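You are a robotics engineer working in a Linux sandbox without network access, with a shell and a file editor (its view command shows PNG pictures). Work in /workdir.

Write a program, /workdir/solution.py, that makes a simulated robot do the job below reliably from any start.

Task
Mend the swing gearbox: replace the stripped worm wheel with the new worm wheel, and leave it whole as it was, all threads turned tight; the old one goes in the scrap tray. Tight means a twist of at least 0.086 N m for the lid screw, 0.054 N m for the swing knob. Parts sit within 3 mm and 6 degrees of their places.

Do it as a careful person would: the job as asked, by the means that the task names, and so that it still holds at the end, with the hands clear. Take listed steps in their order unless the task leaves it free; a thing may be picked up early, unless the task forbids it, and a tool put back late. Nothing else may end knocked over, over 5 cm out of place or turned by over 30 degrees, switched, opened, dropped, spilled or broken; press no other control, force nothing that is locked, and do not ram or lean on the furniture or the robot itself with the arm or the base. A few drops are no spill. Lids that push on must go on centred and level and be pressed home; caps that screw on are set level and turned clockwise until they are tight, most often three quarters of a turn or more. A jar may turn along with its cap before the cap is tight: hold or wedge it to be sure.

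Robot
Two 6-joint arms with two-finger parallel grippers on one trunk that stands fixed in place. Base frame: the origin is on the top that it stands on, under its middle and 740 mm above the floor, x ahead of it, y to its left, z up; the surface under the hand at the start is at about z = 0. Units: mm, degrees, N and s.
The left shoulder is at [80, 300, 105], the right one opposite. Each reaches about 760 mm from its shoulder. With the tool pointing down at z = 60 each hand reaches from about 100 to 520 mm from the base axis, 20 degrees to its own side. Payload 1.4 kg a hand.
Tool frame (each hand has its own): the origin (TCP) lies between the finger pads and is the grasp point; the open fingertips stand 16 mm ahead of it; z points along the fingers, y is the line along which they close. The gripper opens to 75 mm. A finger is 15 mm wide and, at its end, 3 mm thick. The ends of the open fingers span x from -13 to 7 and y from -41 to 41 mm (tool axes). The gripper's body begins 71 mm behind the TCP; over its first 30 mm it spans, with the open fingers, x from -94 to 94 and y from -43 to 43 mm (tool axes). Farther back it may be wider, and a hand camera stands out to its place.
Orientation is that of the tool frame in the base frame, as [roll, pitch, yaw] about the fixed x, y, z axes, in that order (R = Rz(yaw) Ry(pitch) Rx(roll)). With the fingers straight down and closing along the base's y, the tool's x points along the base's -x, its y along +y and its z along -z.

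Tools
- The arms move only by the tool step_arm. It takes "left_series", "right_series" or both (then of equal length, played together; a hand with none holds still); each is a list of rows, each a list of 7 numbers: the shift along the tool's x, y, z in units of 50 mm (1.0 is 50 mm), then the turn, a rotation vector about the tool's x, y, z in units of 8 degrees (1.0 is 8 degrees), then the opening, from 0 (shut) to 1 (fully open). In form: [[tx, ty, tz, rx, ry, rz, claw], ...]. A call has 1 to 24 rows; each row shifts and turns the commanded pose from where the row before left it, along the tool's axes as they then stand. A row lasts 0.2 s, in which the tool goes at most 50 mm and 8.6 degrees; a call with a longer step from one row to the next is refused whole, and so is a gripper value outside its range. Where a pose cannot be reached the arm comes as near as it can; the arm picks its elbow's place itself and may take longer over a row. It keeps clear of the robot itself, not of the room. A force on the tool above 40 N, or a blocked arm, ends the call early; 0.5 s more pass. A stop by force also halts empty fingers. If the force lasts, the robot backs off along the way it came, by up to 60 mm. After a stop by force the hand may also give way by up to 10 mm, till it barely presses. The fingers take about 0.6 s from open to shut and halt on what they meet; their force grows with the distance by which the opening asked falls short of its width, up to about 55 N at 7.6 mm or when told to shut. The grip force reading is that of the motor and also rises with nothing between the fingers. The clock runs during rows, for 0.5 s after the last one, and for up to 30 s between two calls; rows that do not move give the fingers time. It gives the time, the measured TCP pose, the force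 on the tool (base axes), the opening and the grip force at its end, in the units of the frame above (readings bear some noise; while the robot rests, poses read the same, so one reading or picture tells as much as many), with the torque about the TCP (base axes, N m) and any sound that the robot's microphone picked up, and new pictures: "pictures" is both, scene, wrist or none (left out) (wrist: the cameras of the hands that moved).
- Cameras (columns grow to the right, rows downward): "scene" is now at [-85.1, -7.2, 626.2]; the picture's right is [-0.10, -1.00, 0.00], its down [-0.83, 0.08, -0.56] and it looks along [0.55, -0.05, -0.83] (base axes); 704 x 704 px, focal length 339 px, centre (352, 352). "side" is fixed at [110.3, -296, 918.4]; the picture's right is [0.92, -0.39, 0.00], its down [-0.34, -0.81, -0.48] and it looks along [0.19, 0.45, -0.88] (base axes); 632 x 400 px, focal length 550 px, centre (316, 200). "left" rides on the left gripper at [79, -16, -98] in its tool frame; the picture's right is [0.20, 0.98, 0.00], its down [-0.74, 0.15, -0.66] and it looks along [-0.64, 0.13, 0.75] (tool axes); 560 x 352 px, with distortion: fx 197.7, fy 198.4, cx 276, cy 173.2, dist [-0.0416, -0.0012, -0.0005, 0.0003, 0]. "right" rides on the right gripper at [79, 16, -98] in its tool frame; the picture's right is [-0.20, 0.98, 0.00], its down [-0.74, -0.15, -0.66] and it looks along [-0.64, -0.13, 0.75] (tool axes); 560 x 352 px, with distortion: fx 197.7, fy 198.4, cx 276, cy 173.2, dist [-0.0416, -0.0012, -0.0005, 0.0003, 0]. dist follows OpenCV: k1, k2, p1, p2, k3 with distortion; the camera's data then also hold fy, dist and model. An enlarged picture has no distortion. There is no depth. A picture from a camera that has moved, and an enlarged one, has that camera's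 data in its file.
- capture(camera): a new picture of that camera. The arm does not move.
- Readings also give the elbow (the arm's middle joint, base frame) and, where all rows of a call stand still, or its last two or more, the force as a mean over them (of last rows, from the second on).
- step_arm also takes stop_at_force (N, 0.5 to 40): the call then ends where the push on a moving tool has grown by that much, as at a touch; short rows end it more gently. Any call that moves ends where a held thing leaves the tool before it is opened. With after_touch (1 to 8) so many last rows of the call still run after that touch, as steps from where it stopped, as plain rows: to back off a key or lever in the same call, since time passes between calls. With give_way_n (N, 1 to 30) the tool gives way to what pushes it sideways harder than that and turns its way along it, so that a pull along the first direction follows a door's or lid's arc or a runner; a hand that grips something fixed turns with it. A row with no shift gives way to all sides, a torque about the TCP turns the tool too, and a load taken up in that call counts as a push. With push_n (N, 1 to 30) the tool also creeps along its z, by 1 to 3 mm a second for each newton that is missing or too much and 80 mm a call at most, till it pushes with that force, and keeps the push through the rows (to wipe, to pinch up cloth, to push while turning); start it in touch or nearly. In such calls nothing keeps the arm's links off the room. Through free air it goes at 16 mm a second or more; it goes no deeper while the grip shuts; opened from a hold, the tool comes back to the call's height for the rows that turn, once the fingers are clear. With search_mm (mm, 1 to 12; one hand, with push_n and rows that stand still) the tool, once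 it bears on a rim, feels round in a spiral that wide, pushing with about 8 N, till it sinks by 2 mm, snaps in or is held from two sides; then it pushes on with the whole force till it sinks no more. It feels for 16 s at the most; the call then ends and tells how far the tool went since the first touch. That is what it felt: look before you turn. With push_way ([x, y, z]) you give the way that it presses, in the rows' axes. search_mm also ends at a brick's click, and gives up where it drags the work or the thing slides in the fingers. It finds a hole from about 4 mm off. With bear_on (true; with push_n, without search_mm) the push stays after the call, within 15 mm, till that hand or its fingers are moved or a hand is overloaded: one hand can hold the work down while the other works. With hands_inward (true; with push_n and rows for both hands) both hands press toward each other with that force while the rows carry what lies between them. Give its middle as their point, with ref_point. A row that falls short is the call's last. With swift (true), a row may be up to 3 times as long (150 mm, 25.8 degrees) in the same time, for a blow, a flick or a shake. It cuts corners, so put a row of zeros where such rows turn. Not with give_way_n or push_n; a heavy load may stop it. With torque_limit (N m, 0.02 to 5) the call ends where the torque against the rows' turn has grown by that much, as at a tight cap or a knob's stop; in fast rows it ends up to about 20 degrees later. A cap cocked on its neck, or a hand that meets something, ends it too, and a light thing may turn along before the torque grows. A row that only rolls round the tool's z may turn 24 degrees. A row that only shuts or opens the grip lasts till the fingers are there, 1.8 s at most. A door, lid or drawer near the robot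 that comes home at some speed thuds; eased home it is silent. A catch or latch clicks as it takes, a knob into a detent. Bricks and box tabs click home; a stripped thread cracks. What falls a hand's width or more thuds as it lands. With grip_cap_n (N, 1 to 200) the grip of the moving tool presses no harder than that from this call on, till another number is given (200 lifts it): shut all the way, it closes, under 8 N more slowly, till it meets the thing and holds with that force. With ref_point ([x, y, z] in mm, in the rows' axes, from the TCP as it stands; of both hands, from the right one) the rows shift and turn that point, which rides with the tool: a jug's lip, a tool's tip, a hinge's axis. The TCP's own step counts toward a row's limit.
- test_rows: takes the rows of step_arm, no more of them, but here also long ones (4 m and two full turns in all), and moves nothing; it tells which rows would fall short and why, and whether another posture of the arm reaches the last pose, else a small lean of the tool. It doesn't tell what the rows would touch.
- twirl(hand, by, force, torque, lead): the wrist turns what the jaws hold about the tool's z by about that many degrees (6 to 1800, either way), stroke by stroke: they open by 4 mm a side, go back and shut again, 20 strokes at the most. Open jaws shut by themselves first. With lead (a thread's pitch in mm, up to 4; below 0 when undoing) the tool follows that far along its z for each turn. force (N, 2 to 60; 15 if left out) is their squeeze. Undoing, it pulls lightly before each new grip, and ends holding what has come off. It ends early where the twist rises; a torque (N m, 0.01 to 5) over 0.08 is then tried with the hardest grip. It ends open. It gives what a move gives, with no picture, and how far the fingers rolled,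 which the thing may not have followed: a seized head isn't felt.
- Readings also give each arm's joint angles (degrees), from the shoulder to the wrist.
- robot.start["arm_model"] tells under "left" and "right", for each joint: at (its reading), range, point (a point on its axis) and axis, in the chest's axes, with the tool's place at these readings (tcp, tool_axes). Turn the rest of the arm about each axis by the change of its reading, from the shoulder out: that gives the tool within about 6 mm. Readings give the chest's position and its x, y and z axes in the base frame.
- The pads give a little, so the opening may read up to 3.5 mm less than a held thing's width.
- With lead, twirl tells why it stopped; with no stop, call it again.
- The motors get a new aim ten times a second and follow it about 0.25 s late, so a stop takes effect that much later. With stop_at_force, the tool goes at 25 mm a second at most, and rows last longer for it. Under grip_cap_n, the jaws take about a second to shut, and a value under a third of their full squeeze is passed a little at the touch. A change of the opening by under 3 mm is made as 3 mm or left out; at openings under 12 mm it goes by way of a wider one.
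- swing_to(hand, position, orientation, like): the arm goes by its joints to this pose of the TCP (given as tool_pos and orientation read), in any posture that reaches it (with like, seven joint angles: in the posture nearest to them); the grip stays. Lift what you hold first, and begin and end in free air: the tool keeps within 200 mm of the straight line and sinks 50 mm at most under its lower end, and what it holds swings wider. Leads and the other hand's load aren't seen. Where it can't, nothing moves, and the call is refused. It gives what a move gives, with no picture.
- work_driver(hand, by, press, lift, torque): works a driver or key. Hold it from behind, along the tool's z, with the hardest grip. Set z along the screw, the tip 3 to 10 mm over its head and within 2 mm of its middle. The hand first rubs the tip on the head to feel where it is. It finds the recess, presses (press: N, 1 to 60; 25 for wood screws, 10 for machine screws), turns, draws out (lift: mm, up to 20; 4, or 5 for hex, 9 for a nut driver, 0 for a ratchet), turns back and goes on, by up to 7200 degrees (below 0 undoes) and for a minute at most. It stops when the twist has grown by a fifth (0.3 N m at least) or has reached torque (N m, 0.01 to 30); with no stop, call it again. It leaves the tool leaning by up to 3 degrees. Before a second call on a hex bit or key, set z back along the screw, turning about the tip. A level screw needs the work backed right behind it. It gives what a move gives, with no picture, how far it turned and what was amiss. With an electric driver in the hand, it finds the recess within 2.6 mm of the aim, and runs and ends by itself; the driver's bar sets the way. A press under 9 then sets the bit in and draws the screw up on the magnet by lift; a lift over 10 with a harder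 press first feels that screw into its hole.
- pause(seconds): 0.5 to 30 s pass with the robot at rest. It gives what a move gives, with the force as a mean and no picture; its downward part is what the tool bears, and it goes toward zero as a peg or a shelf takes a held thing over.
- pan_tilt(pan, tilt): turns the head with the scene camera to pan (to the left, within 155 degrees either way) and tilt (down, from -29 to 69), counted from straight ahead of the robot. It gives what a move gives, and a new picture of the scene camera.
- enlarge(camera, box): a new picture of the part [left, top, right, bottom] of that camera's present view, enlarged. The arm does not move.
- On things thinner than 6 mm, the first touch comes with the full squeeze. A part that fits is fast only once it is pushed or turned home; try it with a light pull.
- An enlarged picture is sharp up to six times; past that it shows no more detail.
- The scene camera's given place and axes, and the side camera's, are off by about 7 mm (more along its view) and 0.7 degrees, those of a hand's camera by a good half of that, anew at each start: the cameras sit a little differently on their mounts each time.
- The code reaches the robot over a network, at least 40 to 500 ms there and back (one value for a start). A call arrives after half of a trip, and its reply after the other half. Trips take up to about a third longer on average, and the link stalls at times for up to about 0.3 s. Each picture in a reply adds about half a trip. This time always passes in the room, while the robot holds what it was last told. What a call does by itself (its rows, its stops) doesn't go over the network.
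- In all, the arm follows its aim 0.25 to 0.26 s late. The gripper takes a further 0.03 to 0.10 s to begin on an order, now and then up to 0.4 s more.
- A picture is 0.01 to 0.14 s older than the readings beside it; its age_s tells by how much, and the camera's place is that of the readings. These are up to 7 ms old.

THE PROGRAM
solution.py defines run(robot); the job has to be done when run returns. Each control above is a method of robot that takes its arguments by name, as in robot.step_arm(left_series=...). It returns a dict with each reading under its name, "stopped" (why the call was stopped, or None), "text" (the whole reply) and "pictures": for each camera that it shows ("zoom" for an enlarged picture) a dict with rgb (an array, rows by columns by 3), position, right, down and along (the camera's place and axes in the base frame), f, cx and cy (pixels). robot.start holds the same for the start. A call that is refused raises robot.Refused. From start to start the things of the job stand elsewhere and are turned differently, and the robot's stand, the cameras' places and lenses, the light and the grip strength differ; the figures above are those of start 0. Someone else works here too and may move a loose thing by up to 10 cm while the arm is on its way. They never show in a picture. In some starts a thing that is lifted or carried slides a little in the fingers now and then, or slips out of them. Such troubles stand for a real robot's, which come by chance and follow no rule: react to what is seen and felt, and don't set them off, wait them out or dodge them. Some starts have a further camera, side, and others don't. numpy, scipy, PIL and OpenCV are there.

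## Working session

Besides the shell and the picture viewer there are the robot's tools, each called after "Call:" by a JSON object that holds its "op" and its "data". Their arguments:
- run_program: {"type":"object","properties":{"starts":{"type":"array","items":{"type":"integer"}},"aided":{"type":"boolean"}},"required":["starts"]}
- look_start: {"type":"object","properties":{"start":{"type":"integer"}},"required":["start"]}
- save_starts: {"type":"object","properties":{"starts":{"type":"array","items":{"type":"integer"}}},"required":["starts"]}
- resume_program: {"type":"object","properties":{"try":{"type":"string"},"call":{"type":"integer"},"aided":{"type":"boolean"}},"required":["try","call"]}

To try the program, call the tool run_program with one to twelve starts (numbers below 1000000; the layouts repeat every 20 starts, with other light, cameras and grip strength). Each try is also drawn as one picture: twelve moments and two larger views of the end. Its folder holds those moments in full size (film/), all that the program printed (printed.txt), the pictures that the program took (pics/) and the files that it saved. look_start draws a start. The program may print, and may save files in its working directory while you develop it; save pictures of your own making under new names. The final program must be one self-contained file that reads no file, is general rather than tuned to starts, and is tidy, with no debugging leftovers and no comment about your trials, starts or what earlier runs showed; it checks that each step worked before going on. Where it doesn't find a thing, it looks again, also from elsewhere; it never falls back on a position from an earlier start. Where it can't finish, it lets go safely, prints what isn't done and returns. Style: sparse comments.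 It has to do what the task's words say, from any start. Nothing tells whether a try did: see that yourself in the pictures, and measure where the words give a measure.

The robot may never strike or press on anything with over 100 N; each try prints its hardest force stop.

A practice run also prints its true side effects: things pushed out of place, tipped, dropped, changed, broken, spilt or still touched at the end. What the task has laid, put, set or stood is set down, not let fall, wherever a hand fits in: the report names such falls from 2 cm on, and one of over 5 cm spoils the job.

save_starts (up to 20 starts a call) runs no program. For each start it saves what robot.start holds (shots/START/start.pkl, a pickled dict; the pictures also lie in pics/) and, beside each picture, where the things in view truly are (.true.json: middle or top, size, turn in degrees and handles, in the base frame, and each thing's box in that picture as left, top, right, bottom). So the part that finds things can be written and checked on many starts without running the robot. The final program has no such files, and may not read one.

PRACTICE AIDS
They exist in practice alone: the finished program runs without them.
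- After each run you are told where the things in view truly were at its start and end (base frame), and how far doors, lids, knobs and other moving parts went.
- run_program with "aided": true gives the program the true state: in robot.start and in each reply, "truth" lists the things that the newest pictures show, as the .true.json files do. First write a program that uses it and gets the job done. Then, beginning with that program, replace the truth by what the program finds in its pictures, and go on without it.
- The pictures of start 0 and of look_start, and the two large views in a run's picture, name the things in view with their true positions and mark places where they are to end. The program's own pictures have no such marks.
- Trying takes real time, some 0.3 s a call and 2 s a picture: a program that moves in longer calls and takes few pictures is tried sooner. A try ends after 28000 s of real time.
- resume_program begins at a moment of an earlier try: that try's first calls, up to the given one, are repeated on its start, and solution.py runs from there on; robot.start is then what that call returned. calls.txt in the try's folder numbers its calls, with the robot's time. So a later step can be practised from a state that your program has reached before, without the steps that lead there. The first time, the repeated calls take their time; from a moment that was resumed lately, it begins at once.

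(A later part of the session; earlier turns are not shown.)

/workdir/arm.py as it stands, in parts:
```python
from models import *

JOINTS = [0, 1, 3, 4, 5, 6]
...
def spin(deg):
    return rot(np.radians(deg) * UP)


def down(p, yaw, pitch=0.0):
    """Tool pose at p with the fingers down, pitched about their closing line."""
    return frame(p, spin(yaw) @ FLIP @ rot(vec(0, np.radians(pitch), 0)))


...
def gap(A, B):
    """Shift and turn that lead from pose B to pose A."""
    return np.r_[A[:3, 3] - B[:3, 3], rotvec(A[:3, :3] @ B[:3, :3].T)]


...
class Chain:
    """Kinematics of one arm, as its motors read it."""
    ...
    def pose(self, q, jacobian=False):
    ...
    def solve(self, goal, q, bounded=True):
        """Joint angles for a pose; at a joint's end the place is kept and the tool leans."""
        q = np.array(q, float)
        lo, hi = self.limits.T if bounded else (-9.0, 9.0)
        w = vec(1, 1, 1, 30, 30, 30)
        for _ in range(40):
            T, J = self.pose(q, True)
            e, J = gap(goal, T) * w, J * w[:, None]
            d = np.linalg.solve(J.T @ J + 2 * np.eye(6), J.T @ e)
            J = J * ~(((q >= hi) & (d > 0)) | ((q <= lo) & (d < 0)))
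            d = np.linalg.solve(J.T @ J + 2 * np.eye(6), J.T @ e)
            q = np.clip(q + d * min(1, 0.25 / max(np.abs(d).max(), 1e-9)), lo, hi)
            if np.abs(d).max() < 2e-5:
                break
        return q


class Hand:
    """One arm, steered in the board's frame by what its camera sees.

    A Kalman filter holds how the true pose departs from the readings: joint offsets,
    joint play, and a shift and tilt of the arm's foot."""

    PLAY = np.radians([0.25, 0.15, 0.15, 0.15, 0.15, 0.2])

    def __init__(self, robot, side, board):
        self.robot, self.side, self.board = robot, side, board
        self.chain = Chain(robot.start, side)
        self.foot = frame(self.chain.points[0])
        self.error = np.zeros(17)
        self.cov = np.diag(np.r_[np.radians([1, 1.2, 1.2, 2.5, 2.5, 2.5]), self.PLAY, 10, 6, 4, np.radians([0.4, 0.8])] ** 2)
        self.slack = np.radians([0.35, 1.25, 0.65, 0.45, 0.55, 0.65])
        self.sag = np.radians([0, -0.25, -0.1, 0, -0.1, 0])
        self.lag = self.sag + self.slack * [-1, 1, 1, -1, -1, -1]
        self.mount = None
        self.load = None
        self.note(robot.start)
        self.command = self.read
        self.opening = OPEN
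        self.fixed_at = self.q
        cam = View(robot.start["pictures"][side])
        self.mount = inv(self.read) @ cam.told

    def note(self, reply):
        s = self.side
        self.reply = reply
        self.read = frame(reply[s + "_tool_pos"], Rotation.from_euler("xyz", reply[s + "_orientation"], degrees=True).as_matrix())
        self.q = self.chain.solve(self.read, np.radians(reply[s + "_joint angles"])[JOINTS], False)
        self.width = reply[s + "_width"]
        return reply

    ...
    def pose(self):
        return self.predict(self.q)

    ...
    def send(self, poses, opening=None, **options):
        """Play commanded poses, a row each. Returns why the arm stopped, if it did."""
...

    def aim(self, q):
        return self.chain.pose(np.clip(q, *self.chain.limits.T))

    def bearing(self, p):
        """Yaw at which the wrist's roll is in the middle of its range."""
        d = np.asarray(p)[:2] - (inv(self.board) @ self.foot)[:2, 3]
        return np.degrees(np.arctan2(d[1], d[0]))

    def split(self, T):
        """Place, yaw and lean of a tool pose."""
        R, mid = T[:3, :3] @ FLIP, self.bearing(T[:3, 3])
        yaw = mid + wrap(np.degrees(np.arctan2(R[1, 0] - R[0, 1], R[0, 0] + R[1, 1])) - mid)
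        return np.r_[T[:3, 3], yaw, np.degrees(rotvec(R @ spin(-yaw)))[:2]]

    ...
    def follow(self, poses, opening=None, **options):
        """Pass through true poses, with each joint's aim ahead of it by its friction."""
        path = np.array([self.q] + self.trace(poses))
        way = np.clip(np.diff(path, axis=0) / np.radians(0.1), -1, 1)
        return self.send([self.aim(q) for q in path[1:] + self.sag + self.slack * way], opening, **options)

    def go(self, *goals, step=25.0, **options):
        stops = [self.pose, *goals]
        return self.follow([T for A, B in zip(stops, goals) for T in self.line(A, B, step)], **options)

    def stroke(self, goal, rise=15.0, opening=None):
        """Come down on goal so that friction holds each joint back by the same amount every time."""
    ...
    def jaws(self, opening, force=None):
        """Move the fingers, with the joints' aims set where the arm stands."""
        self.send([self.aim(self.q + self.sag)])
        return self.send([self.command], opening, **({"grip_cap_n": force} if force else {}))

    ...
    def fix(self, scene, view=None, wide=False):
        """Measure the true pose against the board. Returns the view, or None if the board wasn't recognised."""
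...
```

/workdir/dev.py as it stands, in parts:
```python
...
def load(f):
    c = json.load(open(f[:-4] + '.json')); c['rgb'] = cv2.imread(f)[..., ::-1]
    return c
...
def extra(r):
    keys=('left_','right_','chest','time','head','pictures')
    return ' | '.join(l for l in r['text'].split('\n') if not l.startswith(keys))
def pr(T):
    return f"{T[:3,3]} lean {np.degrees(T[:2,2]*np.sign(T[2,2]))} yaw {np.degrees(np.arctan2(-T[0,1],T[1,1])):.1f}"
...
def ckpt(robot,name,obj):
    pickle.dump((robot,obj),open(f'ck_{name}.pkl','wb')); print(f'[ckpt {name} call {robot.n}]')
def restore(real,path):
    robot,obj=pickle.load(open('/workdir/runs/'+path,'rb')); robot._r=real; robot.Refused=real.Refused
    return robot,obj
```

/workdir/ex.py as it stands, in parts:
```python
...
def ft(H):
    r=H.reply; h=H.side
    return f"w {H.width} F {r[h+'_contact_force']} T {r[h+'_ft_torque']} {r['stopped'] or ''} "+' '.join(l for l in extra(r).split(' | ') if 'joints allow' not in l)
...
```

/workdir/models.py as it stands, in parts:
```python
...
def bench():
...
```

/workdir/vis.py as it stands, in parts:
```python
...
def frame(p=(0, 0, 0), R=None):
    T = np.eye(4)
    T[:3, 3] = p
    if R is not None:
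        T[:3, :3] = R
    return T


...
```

View /tmp/m1.png

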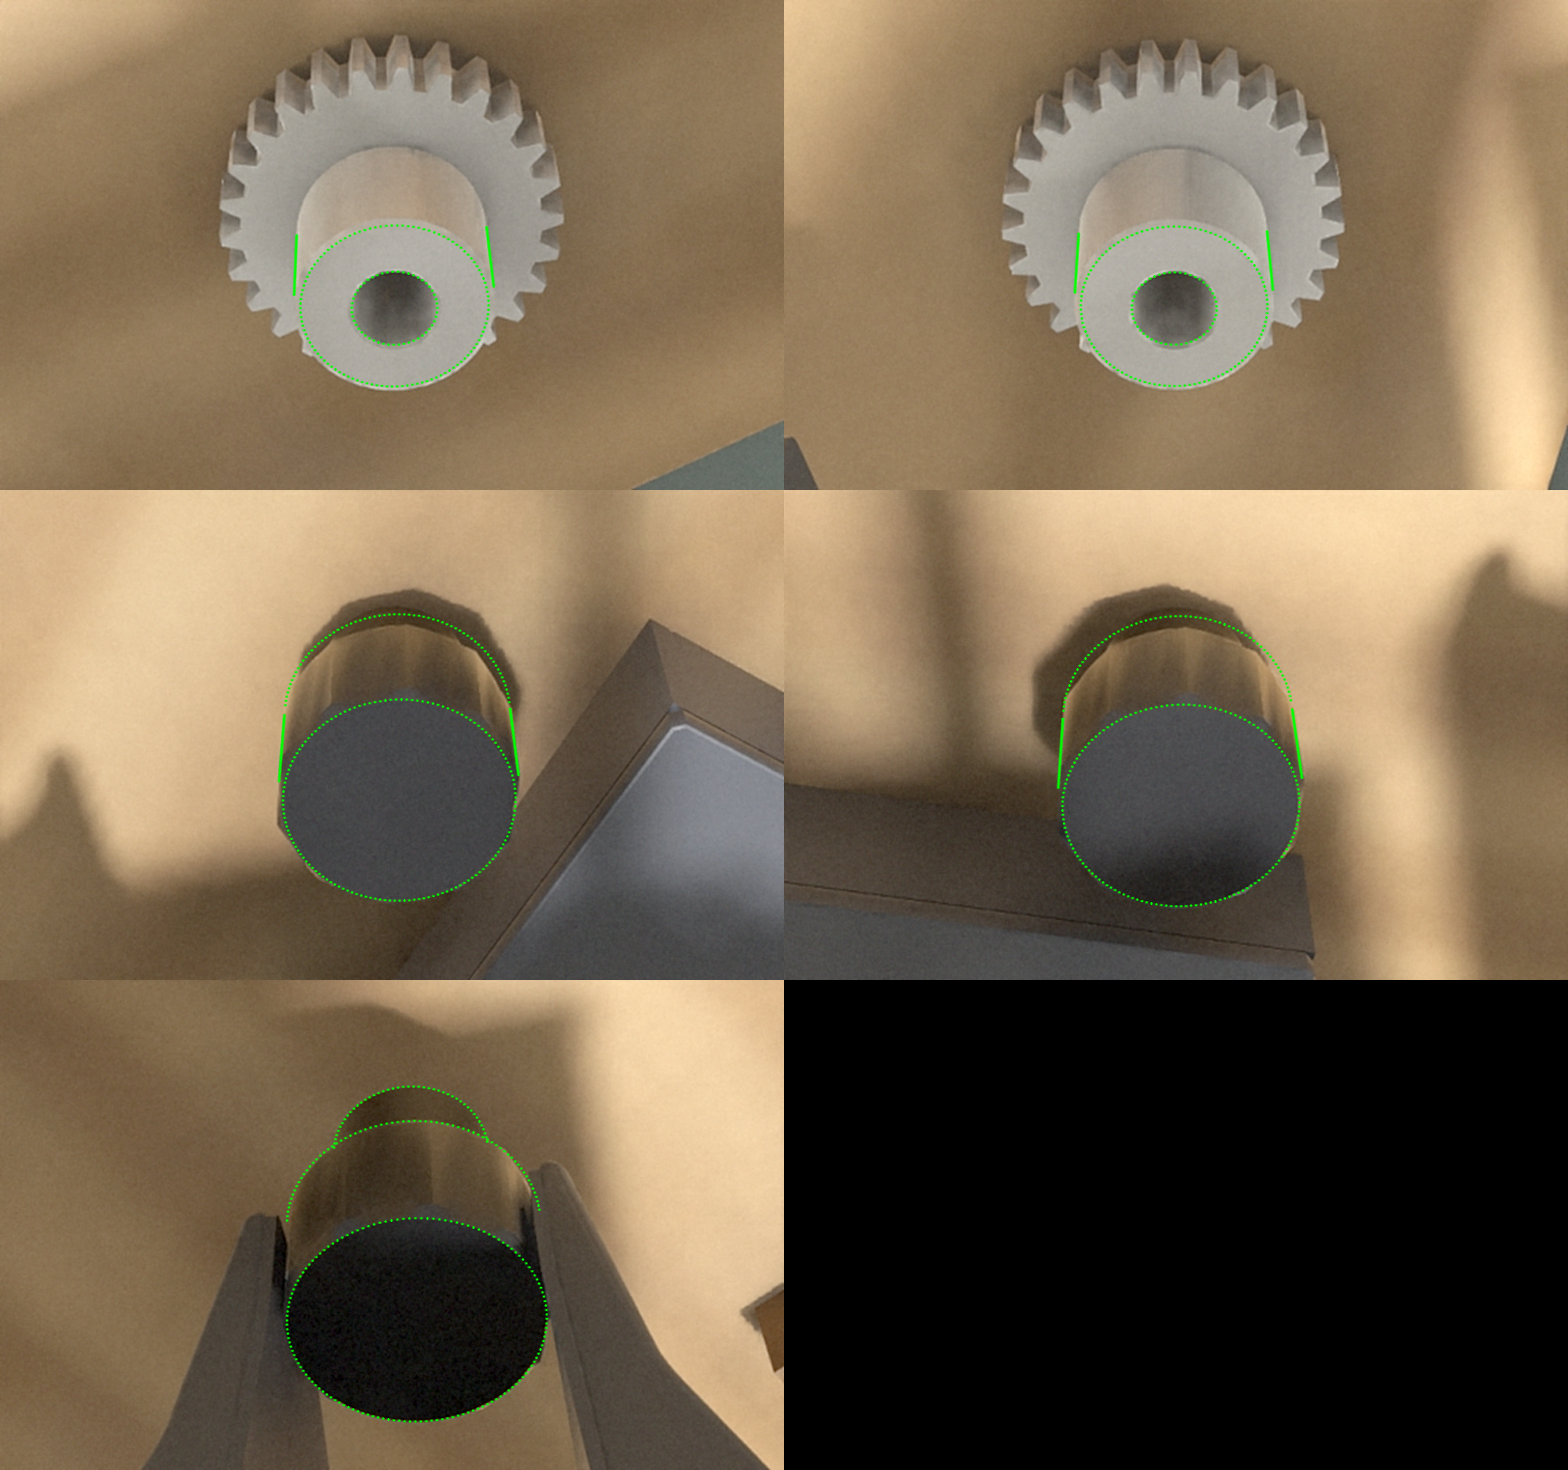

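```bash
cd /workdir && python3 - <<'EOF'
s=open('/workdir/arm.py').read()
s=s.replace('''        self.slack = np.radians([0.35, 1.25, 0.65, 0.45, 0.55, 0.65])
        self.sag = np.radians([0, -0.25, -0.1, 0, -0.1, 0])
        self.lag = self.sag + self.slack * [-1, 1, 1, -1, -1, -1]
''','''        self.lag = self.SAG + self.SLACK * [-1, 1, 1, -1, -1, -1]
        self.way, self.motors, self.command = np.zeros(6), None, None
''')
s=s.replace('''    PLAY = np.radians([0.25, 0.15, 0.15, 0.15, 0.15, 0.2])
''','''    PLAY = np.radians([0.2, 0.15, 0.15, 0.15, 0.15, 0.2])
    BACKLASH = np.radians([0.17, 0.03, 0.02, 0.09, 0.06, 0.04])
    SLACK = np.radians([0.35, 0.9, 0.7, 0.44, 0.58, 0.65]) + BACKLASH
    SAG = np.radians([0, -0.12, -0.08, -0.08, 0, 0])
''')
s=s.replace("self.sag + self.slack","self.SAG + self.SLACK").replace("self.sag","self.SAG")
s=s.replace('''        self.q = self.chain.solve(self.read, np.radians(reply[s + "_joint angles"])[JOINTS], False)
''','''        motors = self.chain.solve(self.read, np.radians(reply[s + "_joint angles"])[JOINTS], False)
        if self.command is not None:
            pull = (self.chain.solve(self.command, motors, False) - motors - self.SAG) / self.SLACK
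            self.way = np.where(np.abs(motors - self.motors) > 0.002, np.clip(4 * pull, -1, 1), self.way)
        self.motors, self.q = motors, motors - self.BACKLASH * self.way
''')
open('/workdir/arm.py','w').write(s)
EOF
cat > solution.py <<'EOF'
import sys
sys.path.insert(0,'/workdir')
from ex import *
def st(H):
    t=[t for t in H.robot.capture(camera=H.side)['truth'] if 'screw' in t['name']][0]
    return (int(t['yaw']),int(t['centre'][2]),t['tilt'])
def turn(H,xy,by,dz=0,step=7,**k):
    T=H.pose; n=int(np.ceil(abs(by)/step)); C=frame((*xy,0))
    return H.follow([C@frame((0,0,dz*t),spin(by*t))@inv(C)@T for t in np.arange(1,n+1)/n],**k)
def run(real):
    robot,(H,z)=restore(real,'015_start7/ck_stuck.pkl')
    H.way=np.zeros(6); H.motors=H.q
    S=bench(); h='right'; H.fix(S)
    P=(-0.7,-37.3)
    H.jaws(36); H.stroke(down((*P,74),100)); H.jaws(0,25); print(pr(H.pose),st(H))
    for a in (10,20,30,60):
        turn(H,P,-a,-1); s1=st(H); turn(H,P,a+15,0); s2=st(H);print(a,s1,s2,ft(H),pr(H.pose))
        turn(H,P,-15)
    ckpt(robot,'pre',H)
    z=74
    for k in range(13):
        H.jaws(36); H.go(down((*P,z),145)); H.jaws(0,25); s1=st(H)
        y0=H.split(H.pose)[3]
        stop=turn(H,P,-180,-0.4,torque_limit=0.12); z-=0.3
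        print(k,s1,st(H),round(H.split(H.pose)[3]-y0),H.pose[:3,3],ft(H))
        ckpt(robot,f't{k}',H)
EOF
```

```text
(no output)
```

Call:
{"op": "resume_program", "data": {"try": "015_start7", "call": 351, "aided": true}}

```text
start 7: the program ran to its end; ended at 972 s after 157 calls; force stops 0; side effects: none; picture: runs/020_start7/film.png
truly, at the start (base frame, mm): new worm wheel middle [192.0, 71.0, 23.0], turned -81.0 degrees; gearbox lid middle [220.0, -95.0, 43.0], turned -90.0 degrees; lid screw middle [220.0, -133.0, 55.0], turned -90.0 degrees; swing knob middle [217.0, -71.0, 69.0], turned -90.0 degrees; scrap top [325.0, -19.0, 16.0], turned -46.0 degrees; gearbox leaflet middle [545.0, -95.0, 133.0], turned -90.0 degrees; gearbox board middle [265.0, -95.0, 13.0], turned -90.0 degrees; gearbox housing middle [220.0, -88.0, 40.0], turned -90.0 degrees; scrap tray middle [325.0, -19.0, 23.0], turned -46.0 degrees
truly, at the end (base frame, mm): new worm wheel middle [192.0, 71.0, 23.0], turned -81.0 degrees; gearbox lid middle [221.0, -94.0, 43.0], turned -90.0 degrees; lid screw middle [242.0, -103.0, 67.0], turned 4.0 degrees; swing knob middle [270.0, -205.0, 25.0], turned 6.0 degrees; scrap top [325.0, -19.0, 16.0], turned -46.0 degrees; gearbox housing middle [220.0, -87.0, 40.0], turned -90.0 degrees; gearbox board middle [265.0, -95.0, 13.0], turned -90.0 degrees; scrap tray middle [325.0, -19.0, 23.0], turned -46.0 degrees; gearbox leaflet middle [545.0, -95.0, 133.0], turned -90.0 degrees
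[ -0.12 -38.46  78.62] lean [ 0.99 -0.69] yaw 100.6 (175, 59, 1)
10 (165, 60, 2) (-169, 63, 2) w 15.4 F [5.0, 3.1, 0.6] T [-0.01, -0.09, -0.09]   [  0.74 -36.24  83.57] lean [2.24 0.09] yaw 116.3
20 (158, 67, 4) (-166, 71, 5) w 15.4 F [3.4, 3.7, 1.4] T [0.04, -0.01, -0.09]   [ -3.55 -31.05  90.93] lean [5.11 0.57] yaw 119.1
30 (150, 73, 7) (-164, 76, 8) w 15.4 F [3.4, 2.8, 0.1] T [0.1, 0.02, -0.1]   [ -9.69 -25.23  96.12] lean [8.22 1.41] yaw 121.7
60 (123, 80, 10) (-161, 83, 11) w 15.4 F [3.4, 4.8, 0.3] T [0.05, 0.04, -0.1]   [-14.84 -21.26 102.48] lean [10.91  2.47] yaw 124.5
[ckpt pre call 379]
0 (4, 67, 180) (4, 67, 180) -178 [  3.31 -40.57  84.16] w 0.0 F [3.5, 4.0, 1.2] T [0.07, 0.0, 0.04]  
[ckpt t0 call 388]
1 (3, 67, 180) (3, 67, 180) -178 [ -1.47 -38.    82.52] w 0.0 F [3.5, 2.7, 2.1] T [0.1, 0.01, 0.05]  
[ckpt t1 call 398]
2 (4, 67, 180) (4, 67, 180) -178 [ -2.19 -37.8   83.2 ] w 0.2 F [3.9, 3.5, 0.9] T [0.1, -0.01, 0.07]  
[ckpt t2 call 408]
3 (4, 67, 180) (4, 67, 180) -178 [ -0.64 -36.91  81.12] w 0.0 F [3.2, 3.6, 0.9] T [0.09, 0.01, 0.04]  
[ckpt t3 call 418]
4 (4, 67, 180) (4, 67, 180) -178 [ -3.41 -35.45  79.67] w 0.2 F [3.7, 2.8, 0.9] T [0.08, 0.0, 0.08]  
[ckpt t4 call 428]
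5 (4, 67, 180) (4, 67, 180) -178 [ -1.31 -36.48  78.84] w 0.0 F [3.9, 3.8, 2.0] T [0.1, 0.02, 0.07]  
[ckpt t5 call 438]
6 (4, 67, 180) (4, 67, 180) -178 [ -1.55 -37.42  81.38] w 0.0 F [3.4, 3.2, 1.3] T [0.1, -0.01, 0.06]  
[ckpt t6 call 448]
7 (4, 67, 180) (4, 67, 180) -178 [ -1.6  -37.73  79.2 ] w 0.2 F [3.0, 2.6, 1.5] T [0.08, -0.03, 0.05]  
[ckpt t7 call 458]
8 (4, 67, 180) (4, 67, 180) -178 [ -0.67 -37.33  77.85] w 0.9 F [4.1, 3.2, 0.6] T [0.1, 0.03, 0.05]  
[ckpt t8 call 468]
9 (4, 67, 180) (4, 67, 180) -178 [ -1.66 -37.22  76.81] w 0.0 F [3.4, 2.5, 0.5] T [0.1, 0.03, 0.05]  
[ckpt t9 call 478]
10 (4, 67, 180) (4, 67, 180) -178 [ -1.27 -36.9   77.  ] w 0.0 F [3.3, 4.4, 1.2] T [0.08, 0.0, 0.07]  
[ckpt t10 call 488]
11 (4, 67, 180) (4, 67, 180) -178 [ -1.25 -36.81  76.51] w 0.0 F [3.9, 3.0, 2.4] T [0.14, 0.0, 0.06]  
[ckpt t11 call 498]
12 (4, 67, 180) (4, 67, 180) -178 [ -1.19 -36.91  77.86] w 0.2 F [3.3, 3.2, 0.8] T [0.1, -0.03, 0.05]  
[ckpt t12 call 508]
```

```bash
cd /workdir && cat > solution.py <<'EOF'
import sys
sys.path.insert(0,'/workdir')
from ex import *
def run(robot):
    r=robot.start
    G=np.array([t['centre'] for t in r['truth'] if t['name']=='gearbox lid'][0])*[1,1,0]
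    H=Hand(robot,'right',frame(G)); h='right'
    P=(0,-38,125); b=H.bearing(P)
    def probe(tag):
        lag=H.lag.copy(); o=[]
        for i in range(2):
            H.lag=lag.copy(); H.stroke(down(P,b)); o.append(np.r_[gap(H.read,H.command)[:3],np.degrees(gap(H.read,H.command)[3:])])
        H.lag=lag; print(tag,np.mean(o,0))
    H.go(down(P,b)); probe('start')
    for k in range(2):
        for i in range(5):
            H.go(down(P,b+90)); H.go(down(P,b-90))
        H.go(down(P,b)); probe('arcs')
    for i in range(10): H.send([H.command],40); H.send([H.command],70)
    probe('jaws')
    for i in range(5): H.send([H.command],0,grip_cap_n=25); H.send([H.command],40)
    probe('shut')
    print(robot.test_rows(right_series=[[0,0,0,0,0,0,1]])['text'][:400])
    e=Rotation.from_matrix(H.command[:3,:3]).as_euler('xyz',degrees=True)
    r=H.note(robot.swing_to(hand=h,position=list(H.command[:3,3]),orientation=list(e))); print(extra(r),r['time'])
    probe('swing')
EOF
```

```text
(no output)
```

Call:
{"op": "run_program", "data": {"starts": [7], "aided": true}}

```text
start 7: the program ran to its end; ended at 226 s after 97 calls; force stops 0; side effects: none; picture: runs/021_start7/film.png
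truly, at the start (base frame, mm): new worm wheel middle [192.0, 71.0, 23.0], turned -81.0 degrees; gearbox lid middle [220.0, -95.0, 43.0], turned -90.0 degrees; lid screw middle [220.0, -133.0, 55.0], turned -90.0 degrees; swing knob middle [217.0, -71.0, 69.0], turned -90.0 degrees; scrap top [325.0, -19.0, 16.0], turned -46.0 degrees; gearbox leaflet middle [545.0, -95.0, 133.0], turned -90.0 degrees; gearbox board middle [265.0, -95.0, 13.0], turned -90.0 degrees; gearbox housing middle [220.0, -88.0, 40.0], turned -90.0 degrees; scrap tray middle [325.0, -19.0, 23.0], turned -46.0 degrees
truly, at the end (base frame, mm): new worm wheel middle [192.0, 71.0, 23.0], turned -81.0 degrees; gearbox lid middle [220.0, -95.0, 43.0], turned -90.0 degrees; lid screw middle [220.0, -133.0, 55.0], turned -90.0 degrees; swing knob middle [217.0, -71.0, 69.0], turned -90.0 degrees; scrap top [325.0, -19.0, 16.0], turned -46.0 degrees; gearbox housing middle [220.0, -88.0, 40.0], turned -90.0 degrees; gearbox board middle [265.0, -95.0, 13.0], turned -90.0 degrees; scrap tray middle [325.0, -19.0, 23.0], turned -46.0 degrees; gearbox leaflet middle [545.0, -95.0, 133.0], turned -90.0 degrees
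start [ 0.26 -0.2   4.93  0.04 -0.94 -0.36]
arcs [ 0.91 -0.95  5.08  0.15 -0.9   0.09]
arcs [ 0.61 -1.35  3.58  0.08 -0.98 -0.16]
jaws [ 0.56 -1.5   3.98 -0.06 -0.84 -0.06]
shut [ 0.26 -1.4   4.53  0.08 -0.83 -0.16]
every row is in reach
 218.8
swing [ 0.16  0.2   4.98  0.18 -0.94 -0.31]
```

```bash
cd /workdir && tail -6 runs/021_start7/calls.txt; python3 - <<'EOF'
s=open('/workdir/arm.py').read()
s=s.replace('''    def aim(self, q):''','''    def anchor(self, q=None):
        """Steps are relative and their small errors add up; this sets the commanded pose anew."""
        T = self.aim(self.q + self.SAG if q is None else q)
        try:
            reply = self.robot.swing_to(hand=self.side, position=T[:3, 3].tolist(), like=self.reply[self.side + "_joint angles"],
                                        orientation=Rotation.from_matrix(T[:3, :3]).as_euler("xyz", degrees=True).tolist())
        except self.robot.Refused:
            print('anchor refused')
            return
        self.command = T
        self.note(reply)

    def aim(self, q):''')
open('/workdir/arm.py','w').write(s)
EOF
cat > solution.py <<'EOF'
import sys
sys.path.insert(0,'/workdir')
from ex import *
def st(H):
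    t=[t for t in H.robot.capture(camera=H.side)['truth'] if 'screw' in t['name']][0]
    return (int(t['yaw']),int(t['centre'][2]),t['tilt'])
def turn(H,xy,by,dz=0,step=7,T=None,**k):
    T=H.pose if T is None else T; n=int(np.ceil(abs(by)/step)); C=frame((*xy,0))
    return H.follow([C@frame((0,0,dz*t),spin(by*t))@inv(C)@T for t in np.arange(1,n+1)/n],**k)
def run(real):
    robot,(H,z)=restore(real,'015_start7/ck_stuck.pkl')
    H.way=np.zeros(6); H.motors=H.q
    S=bench(); h='right'; H.fix(S)
    P=(-0.7,-37.3)
    H.send([H.command],36); a=H.pose; H.anchor(); print('anchor',gap(H.pose,a)[:3],H.reply['time'],H.width)
    H.lag=H.SAG+H.SLACK*[-1,1,1,-1,-1,-1]
    H.stroke(down((*P,74),100)); print(pr(H.pose)); H.jaws(0,25); print(pr(H.pose),st(H))
    for a in (10,20,30,60):
        turn(H,P,-a,-1,T=down((*P,74),100)); s1=st(H); turn(H,P,a+15,0,T=down((*P,74),100-a)); s2=st(H);print(a,s1,s2,ft(H),pr(H.pose))
        turn(H,P,-15,T=down((*P,74),115))
    ckpt(robot,'pre',H)
    z=74
    for k in range(12):
        H.jaws(36); H.anchor(); H.go(down((*P,z),145)); H.jaws(0,25); s1=st(H)
        y0=H.split(H.pose)[3]; p0=H.pose[:3,3]
        stop=turn(H,P,-180,-0.4,torque_limit=0.12); z-=0.3
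        print(k,s1,st(H),round(H.split(H.pose)[3]-y0),p0,H.pose[:3,3],ft(H)[:7],ft(H)[-100:].split('T')[-1])
        ckpt(robot,f't{k}',H)
EOF
```

```text
92 217.9 s test_rows
93 218.8 s swing_to
94 220.2 s step_arm
95 222.5 s step_arm
96 223.6 s step_arm
97 225.9 s step_arm
```

Call:
{"op": "resume_program", "data": {"try": "015_start7", "call": 351, "aided": true}}

```text
start 7: the program ran to its end; ended at 961 s after 157 calls; force stops 0; side effects: gb screw is still touched; picture: runs/022_start7/film.png
truly, at the start (base frame, mm): new worm wheel middle [192.0, 71.0, 23.0], turned -81.0 degrees; gearbox lid middle [220.0, -95.0, 43.0], turned -90.0 degrees; lid screw middle [220.0, -133.0, 55.0], turned -90.0 degrees; swing knob middle [217.0, -71.0, 69.0], turned -90.0 degrees; scrap top [325.0, -19.0, 16.0], turned -46.0 degrees; gearbox leaflet middle [545.0, -95.0, 133.0], turned -90.0 degrees; gearbox board middle [265.0, -95.0, 13.0], turned -90.0 degrees; gearbox housing middle [220.0, -88.0, 40.0], turned -90.0 degrees; scrap tray middle [325.0, -19.0, 23.0], turned -46.0 degrees
truly, at the end (base frame, mm): new worm wheel middle [192.0, 71.0, 23.0], turned -81.0 degrees; gearbox lid middle [220.0, -95.0, 43.0], turned -91.0 degrees; lid screw middle [220.0, -133.0, 55.0], turned 161.0 degrees; swing knob middle [270.0, -205.0, 25.0], turned 6.0 degrees; scrap top [325.0, -19.0, 16.0], turned -46.0 degrees; gearbox housing middle [220.0, -88.0, 40.0], turned -91.0 degrees; gearbox board middle [265.0, -95.0, 13.0], turned -90.0 degrees; scrap tray middle [325.0, -19.0, 23.0], turned -46.0 degrees; gearbox leaflet middle [545.0, -95.0, 133.0], turned -90.0 degrees
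anchor [ 0.51 -0.22  0.01] 687.6 35.8
[ -0.3  -36.97  74.43] lean [0.17 0.  ] yaw 100.1
[ -0.71 -36.58  74.64] lean [ 0.08 -0.02] yaw 100.2 (170, 58, 0)
10 (161, 58, 0) (-175, 58, 1) w 15.6 F [4.6, 2.6, 1.1] T [0.0, -0.07, 0.01]   [  0.63 -37.09  74.37] lean [-0.59 -0.22] yaw 113.7
20 (151, 58, 0) (-175, 59, 1) w 15.5 F [3.6, 3.9, 1.2] T [0.01, -0.09, -0.07]   [  0.47 -37.25  75.15] lean [-0.66  0.11] yaw 113.6
30 (141, 58, 0) (-174, 58, 1) w 15.5 F [3.0, 3.5, 0.9] T [-0.02, -0.08, -0.08]   [  0.52 -37.6   74.38] lean [-0.73 -0.17] yaw 113.8
60 (112, 58, 0) (-174, 58, 0) w 15.5 F [4.1, 4.2, 1.4] T [0.0, -0.1, -0.07]   [  0.82 -37.2   74.58] lean [-0.66 -0.11] yaw 114.2
[ckpt pre call 379]
0 (172, 58, 0) (-7, 58, 0) -179 [ -0.11 -36.95  74.95] [ -0.18 -39.27  74.35] w 15.8   [0.04, -0.12, 0.1]  
[ckpt t0 call 389]
1 (-7, 57, 0) (173, 57, 0) -179 [  1.07 -37.43  74.7 ] [ -0.36 -39.38  74.27] w 15.8   [0.05, -0.14, 0.08]  
[ckpt t1 call 400]
2 (174, 57, 0) (-6, 57, 0) -178 [  1.92 -38.69  75.12] [ -1.84 -38.36  74.68] w 15.8   [0.08, -0.05, 0.08]  
[ckpt t2 call 411]
3 (-6, 57, 0) (175, 57, 0) -178 [  1.11 -37.69  75.31] [ -1.32 -38.48  74.82] w 15.8   [0.08, -0.1, 0.08]  
[ckpt t3 call 422]
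4 (175, 56, 0) (-4, 57, 0) -179 [  1.08 -37.86  74.53] [ -0.61 -38.8   74.36] w 15.8   [0.14, -0.04, 0.1]  
[ckpt t4 call 433]
5 (-4, 56, 0) (177, 56, 0) -179 [  1.42 -37.81  74.32] [ -1.4  -38.81  73.95] w 15.8   [0.05, -0.01, 0.1]  
[ckpt t5 call 444]
6 (177, 56, 0) (-1, 55, 0) -179 [  1.3  -38.16  73.85] [ -2.16 -38.51  73.42] w 15.7   [0.1, -0.08, 0.09]  
[ckpt t6 call 455]
7 (-2, 55, 0) (-179, 55, 0) -178 [  0.46 -37.5   73.32] [ -0.45 -39.35  72.71] w 15.7   [0.05, -0.06, 0.13]  
[ckpt t7 call 466]
8 (-179, 55, 0) (164, 55, 0) -178 [ -0.04 -36.88  73.44] [ -1.28 -38.73  72.88] w 15.6   [0.08, 0.03, 0.23]  
[ckpt t8 call 477]
9 (164, 55, 0) (163, 55, 0) -178 [ -0.44 -36.77  73.22] [ -1.3  -38.67  72.4 ] w 15.5   [0.04, -0.01, 0.21]  
[ckpt t9 call 488]
10 (163, 55, 0) (163, 55, 0) -34 [  2.24 -38.    73.13] [  1.14 -38.13  73.21] w 15.8   row 7 (right hand): the torque grew by the amount asked; the commanded pose is now the measured one
[ckpt t10 call 498]
11 (163, 55, 0) (161, 55, 0) -178 [ -0.14 -37.71  71.53] [ -1.01 -39.3   70.8 ] w 15.5   [0.07, -0.05, 0.21]  
[ckpt t11 call 508]
```

```bash
cd /workdir && cat >> ex.py <<'EOF'
def st(H,name='screw'):
    t=[t for t in H.robot.capture(camera=H.side)['truth'] if name in t['name']]
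    if not t: return None
    t=t[0]
    return (int(t['yaw']),int(t['centre'][2]),t['tilt'])
def turn(H,xy,by,dz=0,step=7,T=None,**k):
    T=H.pose if T is None else T; n=int(np.ceil(abs(by)/step)); C=frame((*xy,0))
    return H.follow([C@frame((0,0,dz*t),spin(by*t))@inv(C)@T for t in np.arange(1,n+1)/n],**k)
EOF
cat > solution.py <<'EOF'
import sys
sys.path.insert(0,'/workdir')
from ex import *
def run(real):
    robot,H=restore(real,'022_start7/ck_t11.pkl')
    P=(0,-38); z=71.5; h='right'
    for f in (15,25,32,40,50,200):
        H.jaws(36); H.anchor(); H.go(down((*P,z),100)); H.jaws(0,f); s1=st(H)
        turn(H,P,-30,0,step=3); t1=H.reply[h+'_ft_torque'][2]; e1=extra(H.reply)
        turn(H,P,-40,0,step=3)
        print(f,H.reply[h+'_finger_force'],s1,st(H),t1,ft(H),e1 if 'sound' in e1 or 'crack' in e1 else '')
    H.jaws(36); H.anchor(); H.go(down((*P,z),100)); turn(H,P,-30,0,step=3); print('free',ft(H))
    H.go(down((*P,110),70))
EOF
```

```text
(no output)
```

Call:
{"op": "resume_program", "data": {"try": "022_start7", "call": 508, "aided": true}}

```text
start 7: the program ran to its end; ended at 1065 s after 66 calls; force stops 0; side effects: none; picture: runs/023_start7/film.png
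truly, at the start (base frame, mm): new worm wheel middle [192.0, 71.0, 23.0], turned -81.0 degrees; gearbox lid middle [220.0, -95.0, 43.0], turned -90.0 degrees; lid screw middle [220.0, -133.0, 55.0], turned -90.0 degrees; swing knob middle [217.0, -71.0, 69.0], turned -90.0 degrees; scrap top [325.0, -19.0, 16.0], turned -46.0 degrees; gearbox leaflet middle [545.0, -95.0, 133.0], turned -90.0 degrees; gearbox board middle [265.0, -95.0, 13.0], turned -90.0 degrees; gearbox housing middle [220.0, -88.0, 40.0], turned -90.0 degrees; scrap tray middle [325.0, -19.0, 23.0], turned -46.0 degrees
truly, at the end (base frame, mm): new worm wheel middle [192.0, 71.0, 23.0], turned -81.0 degrees; gearbox lid middle [220.0, -95.0, 43.0], turned -91.0 degrees; lid screw middle [220.0, -133.0, 55.0], turned 142.0 degrees; swing knob middle [270.0, -205.0, 25.0], turned 6.0 degrees; scrap top [325.0, -19.0, 16.0], turned -46.0 degrees; gearbox housing middle [220.0, -88.0, 40.0], turned -90.0 degrees; gearbox board middle [265.0, -95.0, 13.0], turned -90.0 degrees; scrap tray middle [325.0, -19.0, 23.0], turned -46.0 degrees; gearbox leaflet middle [545.0, -95.0, 133.0], turned -90.0 degrees
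15 13.8 (161, 55, 0) (160, 55, 0) 0.16 w 15.8 F [3.9, 4.7, 1.0] T [-0.05, 0.0, 0.11]   
25 23.1 (160, 55, 0) (160, 55, 0) 0.19 w 15.6 F [1.0, 2.1, 1.0] T [0.09, 0.04, 0.12]   
32 34.4 (160, 55, 0) (157, 55, 0) 0.29 w 15.6 F [2.4, 3.5, 1.3] T [0.01, -0.06, 0.16]   
40 35.8 (157, 55, 0) (156, 55, 0) 0.27 w 15.6 F [2.8, 3.3, 0.4] T [0.04, -0.03, 0.19]   
50 48.0 (156, 55, 0) (149, 55, 0) 0.45 w 15.5 F [2.9, 1.7, 1.5] T [0.09, 0.02, 0.31]   
200 57.2 (149, 55, 0) (142, 55, 0) 0.35 w 15.2 F [2.4, 3.9, 1.3] T [-0.07, -0.15, 0.48]   
free w 36.2 F [-4.0, -3.3, -1.3] T [-0.04, 0.03, 0.06]
```

```bash
cd /workdir && cat > t16.py <<'EOF'
from ex import *
st=pickle.load(open('shots/7/start.pkl','rb'))
ch=Chain(st,'right'); print(np.degrees(ch.limits).T)
for roll in (0,60,90):
  for z in (40,105):
    o=[]
    for d in (150,180,220,400,430,460,490,520,550,580,610,650):
        T=down((60+d*np.cos(0.9),-300+d*np.sin(0.9),z),np.degrees(0.9)-roll)
        q=ch.solve(T,np.radians([50,30,70,80,90,roll])); e=gap(ch.pose(q),T)
        o.append(f"{d}:{np.degrees(np.linalg.norm(e[3:])):.0f}"+(f"({np.linalg.norm(e[:3]):.0f}mm)" if np.linalg.norm(e[:3])>1.5 else ''))
    print(roll,z,' '.join(o))
EOF
python3 t16.py
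```

```text
[[-146.  -86.    4.  -86.    4. -116.]
 [ 171.  116.  173.   86.  176.  116.]]
0 40 150:0 180:0 220:0 400:0 430:0 460:1 490:7 520:10(15mm) 550:15(25mm) 580:20(32mm) 610:25(40mm) 650:31(52mm)
0 105 150:0 180:0 220:0 400:0 430:4 460:9 490:14 520:18(13mm) 550:19(32mm) 580:24(39mm) 610:29(47mm) 650:34(59mm)
60 40 150:0 180:0 220:0 400:0 430:0 460:0 490:3 520:9 550:11(19mm) 580:16(26mm) 610:21(34mm) 650:27(45mm)
60 105 150:0 180:0 220:0 400:0 430:1 460:5 490:10 520:15 550:17(20mm) 580:20(33mm) 610:25(40mm) 650:31(52mm)
90 40 150:0 180:0 220:0 400:0 430:0 460:0 490:0 520:4 550:10(6mm) 580:12(20mm) 610:17(28mm) 650:24(39mm)
90 105 150:0 180:0 220:0 400:0 430:0 460:2 490:6 520:11 550:16 580:17(27mm) 610:21(34mm) 650:27(45mm)
```

```bash
cd /workdir && python3 - <<'EOF'
s=open('/workdir/arm.py').read()
a=s.index("        lo, hi = self.limits.T if bounded"); b=s.index("class Hand:")
s=s[:a]+'''        lo, hi = self.limits.T if bounded else (-9.0, 9.0)
        q = np.clip(q, lo, hi)
        w = vec(1, 1, 1, 20, 20, 20)
        for _ in range(40):
            T, J = self.pose(q, True)
            A, e = np.vstack([J * w[:, None], 1.5 * np.eye(6)]), np.r_[gap(goal, T) * w, np.zeros(6)]
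            d = np.linalg.solve(A.T @ A, A.T @ e)
            if ((q + d < lo) | (q + d > hi)).any():
                d = lsq_linear(A, e, (lo - q, hi - q), method="bvls").x
            q = q + d * min(1, 0.25 / max(np.abs(d).max(), 1e-9))
            if np.abs(d).max() < 2e-5:
                break
        return q


'''+s[b:]
s=s.replace("from models import *\n","from scipy.optimize import lsq_linear\nfrom models import *\n")
open('/workdir/arm.py','w').write(s)
EOF
cat > t16.py <<'EOF'
from ex import *
st=pickle.load(open('shots/7/start.pkl','rb'))
ch=Chain(st,'right'); ch.limits[2,0]=np.radians(15)
for roll in (0,90):
  for z in (40,105):
    o=[]
    for d in (400,430,460,490,520,550,580,610,650):
        T=down((60+d*np.cos(0.9),-300+d*np.sin(0.9),z),np.degrees(0.9)-roll)
        q=ch.solve(T,np.radians([50,30,70,80,90,roll])); e=gap(ch.pose(q),T)
        o.append(f"{d}:{np.degrees(np.linalg.norm(e[3:])):.0f}/e{np.degrees(q[2]):.0f}"+(f"({np.linalg.norm(e[:3]):.0f}mm)" if np.linalg.norm(e[:3])>1.5 else ''))
    print(roll,z,' '.join(o))
EOF
python3 t16.py
```

```text
0 40 400:0/e68 430:0/e53 460:1/e32 490:7/e20 520:14/e15 550:21/e15 580:27/e15 610:34/e15 650:43/e15
0 105 400:0/e52 430:4/e43 460:9/e33 490:14/e22 520:20/e15 550:27/e15 580:33/e15 610:39/e15 650:48/e15
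90 40 400:0/e85 430:0/e73 460:0/e59 490:0/e39 520:4/e25 550:11/e15 580:17/e15 610:24/e15 650:33/e15
90 105 400:0/e72 430:0/e59 460:2/e47 490:6/e38 520:11/e27 550:17/e15 580:23/e15 610:29/e15 650:38/e15
```

```bash
cd /workdir && sed -n '/^class Hand/,$p' arm.py
```

```text
class Hand:
    """One arm, steered in the board's frame by what its camera sees.

    A Kalman filter holds how the true pose departs from the readings: joint offsets,
    joint play, and a shift and tilt of the arm's foot."""

    PLAY = np.radians([0.2, 0.15, 0.15, 0.15, 0.15, 0.2])
    BACKLASH = np.radians([0.17, 0.03, 0.02, 0.09, 0.06, 0.04])
    SLACK = np.radians([0.35, 0.9, 0.7, 0.44, 0.58, 0.65]) + BACKLASH
    SAG = np.radians([0, -0.12, -0.08, -0.08, 0, 0])

    def __init__(self, robot, side, board):
        self.robot, self.side, self.board = robot, side, board
        self.chain = Chain(robot.start, side)
        self.foot = frame(self.chain.points[0])
        self.error = np.zeros(17)
        self.cov = np.diag(np.r_[np.radians([1, 1.2, 1.2, 2.5, 2.5, 2.5]), self.PLAY, 10, 6, 4, np.radians([0.4, 0.8])] ** 2)
        self.lag = self.SAG + self.SLACK * [-1, 1, 1, -1, -1, -1]
        self.way, self.motors, self.command = np.zeros(6), None, None
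        self.mount = None
        self.load = None
        self.note(robot.start)
        self.command = self.read
        self.opening = OPEN
        self.fixed_at = self.q
        cam = View(robot.start["pictures"][side])
        self.mount = inv(self.read) @ cam.told

    def note(self, reply):
        s = self.side
        self.reply = reply
        self.read = frame(reply[s + "_tool_pos"], Rotation.from_euler("xyz", reply[s + "_orientation"], degrees=True).as_matrix())
        motors = self.chain.solve(self.read, np.radians(reply[s + "_joint angles"])[JOINTS], False)
        if self.command is not None:
            pull = (self.chain.solve(self.command, motors, False) - motors - self.SAG) / self.SLACK
            self.way = np.where(np.abs(motors - self.motors) > 0.002, np.clip(4 * pull, -1, 1), self.way)
        self.motors, self.q = motors, motors - self.BACKLASH * self.way
        self.width = reply[s + "_width"]
        return reply

    def stand(self, error):
        return inv(self.board) @ self.foot @ twist(np.r_[error[12:], 0]) @ inv(self.foot)

    def predict(self, q, error=None):
        e = self.error if error is None else error
        return self.stand(e) @ self.chain.pose(q + e[:6] + e[6:12])

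    @property
    def pose(self):
        return self.predict(self.q)

    def joints_for(self, goal, seed=None):
        """Motor angles that truly bring the tool to goal."""
        offset = self.error[:6] + self.error[6:12]
        seed = self.q if seed is None else seed
        ideal = self.chain.solve(inv(self.stand(self.error)) @ goal, seed + offset, False) - offset
        lo, hi = self.chain.limits.T
        if ((ideal > lo) & (ideal < hi)).all():
            return ideal
        q = np.clip(ideal, lo, hi)
        for _ in range(3):
            now, d = self.chain.pose(q), gap(self.board @ goal, self.board @ self.predict(q))
            q = self.chain.solve(frame(now[:3, 3] + d[:3], rot(d[3:]) @ now[:3, :3]), q)
        return q

    def learn(self, seen, spread):
        """Take in a measured tool pose with its covariance."""
        keep = np.ones(17)
        keep[6:12] = np.exp(-np.abs(self.q - self.fixed_at).max() / 0.1 - 0.2)
        self.fixed_at = self.q
        self.error *= keep
        self.cov *= np.outer(keep, keep)
        self.cov[6:12, 6:12] += np.diag(self.PLAY ** 2 * (1 - keep[6] ** 2))
        prior = self.error.copy()
        h = np.r_[np.full(12, 1e-4), 0.01, 0.01, 0.01, 1e-4, 1e-4]
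        for _ in range(2):
            now = self.pose
            H = np.column_stack([gap(self.predict(self.q, self.error + h * e), now) / (h @ e) for e in np.eye(17)])
            K = self.cov @ H.T @ np.linalg.inv(H @ self.cov @ H.T + spread)
            self.error = prior + K @ (gap(seen, now) + H @ (self.error - prior))
        self.cov = self.cov - K @ H @ self.cov

    def rows_through(self, poses, opening):
        rows = []
        for T in poses:
            d = inv(self.command) @ T
            n = int(max(1, np.ceil(np.linalg.norm(d[:3, 3]) / 48), np.ceil(np.degrees(np.linalg.norm(rotvec(d[:3, :3]))) / 8.3)))
            start = self.command
            for i in range(1, n + 1):
                step = between(start, T, i / n)
                d = inv(self.command) @ step
                rows.append([float(v) for v in (*d[:3, 3] / 50, *np.degrees(rotvec(d[:3, :3])) / 8, opening / OPEN)])
                self.command = step
        return rows

    def send(self, poses, opening=None, **options):
        """Play commanded poses, a row each. Returns why the arm stopped, if it did."""
        self.opening = self.opening if opening is None else float(np.clip(opening, 0, OPEN))
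        rows = self.rows_through(poses, self.opening)
        for i in range(0, len(rows), 24):
            reply = self.note(self.robot.step_arm(**{self.side + "_series": rows[i:i + 24]}, **options))
            if reply["stopped"]:
                self.command = self.read
                return reply["stopped"]
        return None

    def anchor(self, q=None):
        """Steps are relative and their small errors add up; this sets the commanded pose anew."""
        T = self.aim(self.q + self.SAG if q is None else q)
        try:
            reply = self.robot.swing_to(hand=self.side, position=T[:3, 3].tolist(), like=self.reply[self.side + "_joint angles"],
                                        orientation=Rotation.from_matrix(T[:3, :3]).as_euler("xyz", degrees=True).tolist())
        except self.robot.Refused:
            print('anchor refused')
            return
        self.command = T
        self.note(reply)

    def aim(self, q):
        return self.chain.pose(np.clip(q, *self.chain.limits.T))

    def bearing(self, p):
        """Yaw at which the wrist's roll is in the middle of its range."""
        d = np.asarray(p)[:2] - (inv(self.board) @ self.foot)[:2, 3]
        return np.degrees(np.arctan2(d[1], d[0]))

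    def split(self, T):
        """Place, yaw and lean of a tool pose."""
        R, mid = T[:3, :3] @ FLIP, self.bearing(T[:3, 3])
        yaw = mid + wrap(np.degrees(np.arctan2(R[1, 0] - R[0, 1], R[0, 0] + R[1, 1])) - mid)
        return np.r_[T[:3, 3], yaw, np.degrees(rotvec(R @ spin(-yaw)))[:2]]

    def trace(self, poses):
        path = [self.q]
        for T in poses:
            path.append(self.joints_for(T, path[-1]))
        return path[1:]

    def line(self, A, B, step):
        a, b = self.split(A), self.split(B)
        n = int(max(1, np.ceil(np.linalg.norm((b - a)[:3]) / step), np.ceil(np.linalg.norm((b - a)[3:]) / 7)))
        return [frame(c[:3], rot(np.radians([*c[4:], 0])) @ spin(c[3]) @ FLIP) for c in np.linspace(a, b, n + 1)[1:]]

    def follow(self, poses, opening=None, **options):
        """Pass through true poses, with each joint's aim ahead of it by its friction."""
        path = np.array([self.q] + self.trace(poses))
        way = np.clip(np.diff(path, axis=0) / np.radians(0.1), -1, 1)
        return self.send([self.aim(q) for q in path[1:] + self.SAG + self.SLACK * way], opening, **options)

    def go(self, *goals, step=25.0, **options):
        stops = [self.pose, *goals]
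        return self.follow([T for A, B in zip(stops, goals) for T in self.line(A, B, step)], **options)

    def stroke(self, goal, rise=15.0, opening=None):
        """Come down on goal so that friction holds each joint back by the same amount every time."""
        top = raised(goal, rise)
        q = self.joints_for(top)
        back = self.joints_for(raised(top, 6), q) + np.radians([1.2, -2.6, 0, 0, 1.8, 2.0])
        if self.pose[2, 3] < top[2, 3] - 3:
            self.go(top, step=8, opening=opening)
        path = [back, back, (back + q) / 2, q] + self.trace(self.line(top, goal, 5.0))
        stop = self.send([self.aim(q + self.lag) for q in path + path[-1:]], opening)
        if not stop:
            self.lag = self.chain.solve(self.command, self.q, False) - self.q
        return stop

    def sink(self, goal, step=3.0, **options):
        """Carry a stroke on downward."""
        path = self.trace(self.line(self.pose, goal, step))
        return self.send([self.aim(q + self.lag) for q in path], **options)

    def jaws(self, opening, force=None):
        """Move the fingers, with the joints' aims set where the arm stands."""
        self.send([self.aim(self.q + self.SAG)])
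        return self.send([self.command], opening, **({"grip_cap_n": force} if force else {}))

    def picture(self, box=None):
        if box is None:
            return View(self.robot.capture(camera=self.side)["pictures"][self.side])
        return View(self.robot.enlarge(camera=self.side, box=[float(v) for v in box])["pictures"]["zoom"])

    def blockers(self):
        """What rides with the tool and hides the board, in the camera's frame."""
        M = inv(self.mount)
        return [(gripper(self.width), M)] + ([(self.load[0], M @ self.load[1])] if self.load else [])

    def fix(self, scene, view=None, wide=False):
        """Measure the true pose against the board. Returns the view, or None if the board wasn't recognised."""
        view = view or self.picture()
        hide = self.blockers()
        seen = [(view, np.eye(4), hide)]
        T = inv(self.pose @ self.mount)
        share = 0.0
        if not wide:
            found, share, cov = fit(seen, scene, T, (2, 2, 2, 0.6, 0.6, 0.6), reach=5)
        if share < 0.68:
            marks = landmarks()
            marks.solids = scene.solids
            S = sweep(view, marks, T, hide, 30 if wide else 12, (-6, -3, 0, 3, 6) if wide else (0,))
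            S = fit(seen, marks, S, (12, 12, 12, 4, 4, 4), reach=16, rounds=4)[0]
            other = fit(seen, scene, S, (3, 3, 3, 1, 1, 1), reach=4)
            if other[1] > share + 0.03:
                found, share, cov = other
        self.share = share
        if share < 0.55:
            return None
        tool = inv(found) @ inv(self.mount)
        A = np.eye(6)
        A[:3, 3:] = np.cross(np.eye(3), tool[:3, 3]).T
        self.learn(tool, A @ cov @ A.T + np.diag(vec(0.1, 0.1, 0.1, 5e-4, 5e-4, 5e-4) ** 2))
        view.pose = inv(found)
        return view

    def calibrate(self):
        """Find where the camera sits by the outline of the fingers."""
        A, seen = inv(self.mount), []
        for opening in (50, OPEN):
            self.send([self.command] * 4, opening)
            seen.append((self.picture((176, 105, 376, 231)), finger_outline(self.width, 0)))
        view, outline = seen[-1]
        S = sweep(view, outline, A, [], 42, blur=3.0)
        T = frame(A[:3, :3].T @ (apply(S, 10 * UP) - apply(A, 10 * UP)))
        T = fit([(view, A, [])], outline, T, (4, 3, 4, 0.2, 0.2, 0.2), reach=16, rounds=4)[0]
        fits = [fit([(v, A, [])], s, T, (2, 2, 2, 0.1, 0.1, 0.1), reach=4) for v, s in seen]
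        if min(f[1] for f in fits) < 0.6:
            return False
        self.mount = inv(A @ between(fits[0][0], fits[1][0], 0.5))
        return True
```

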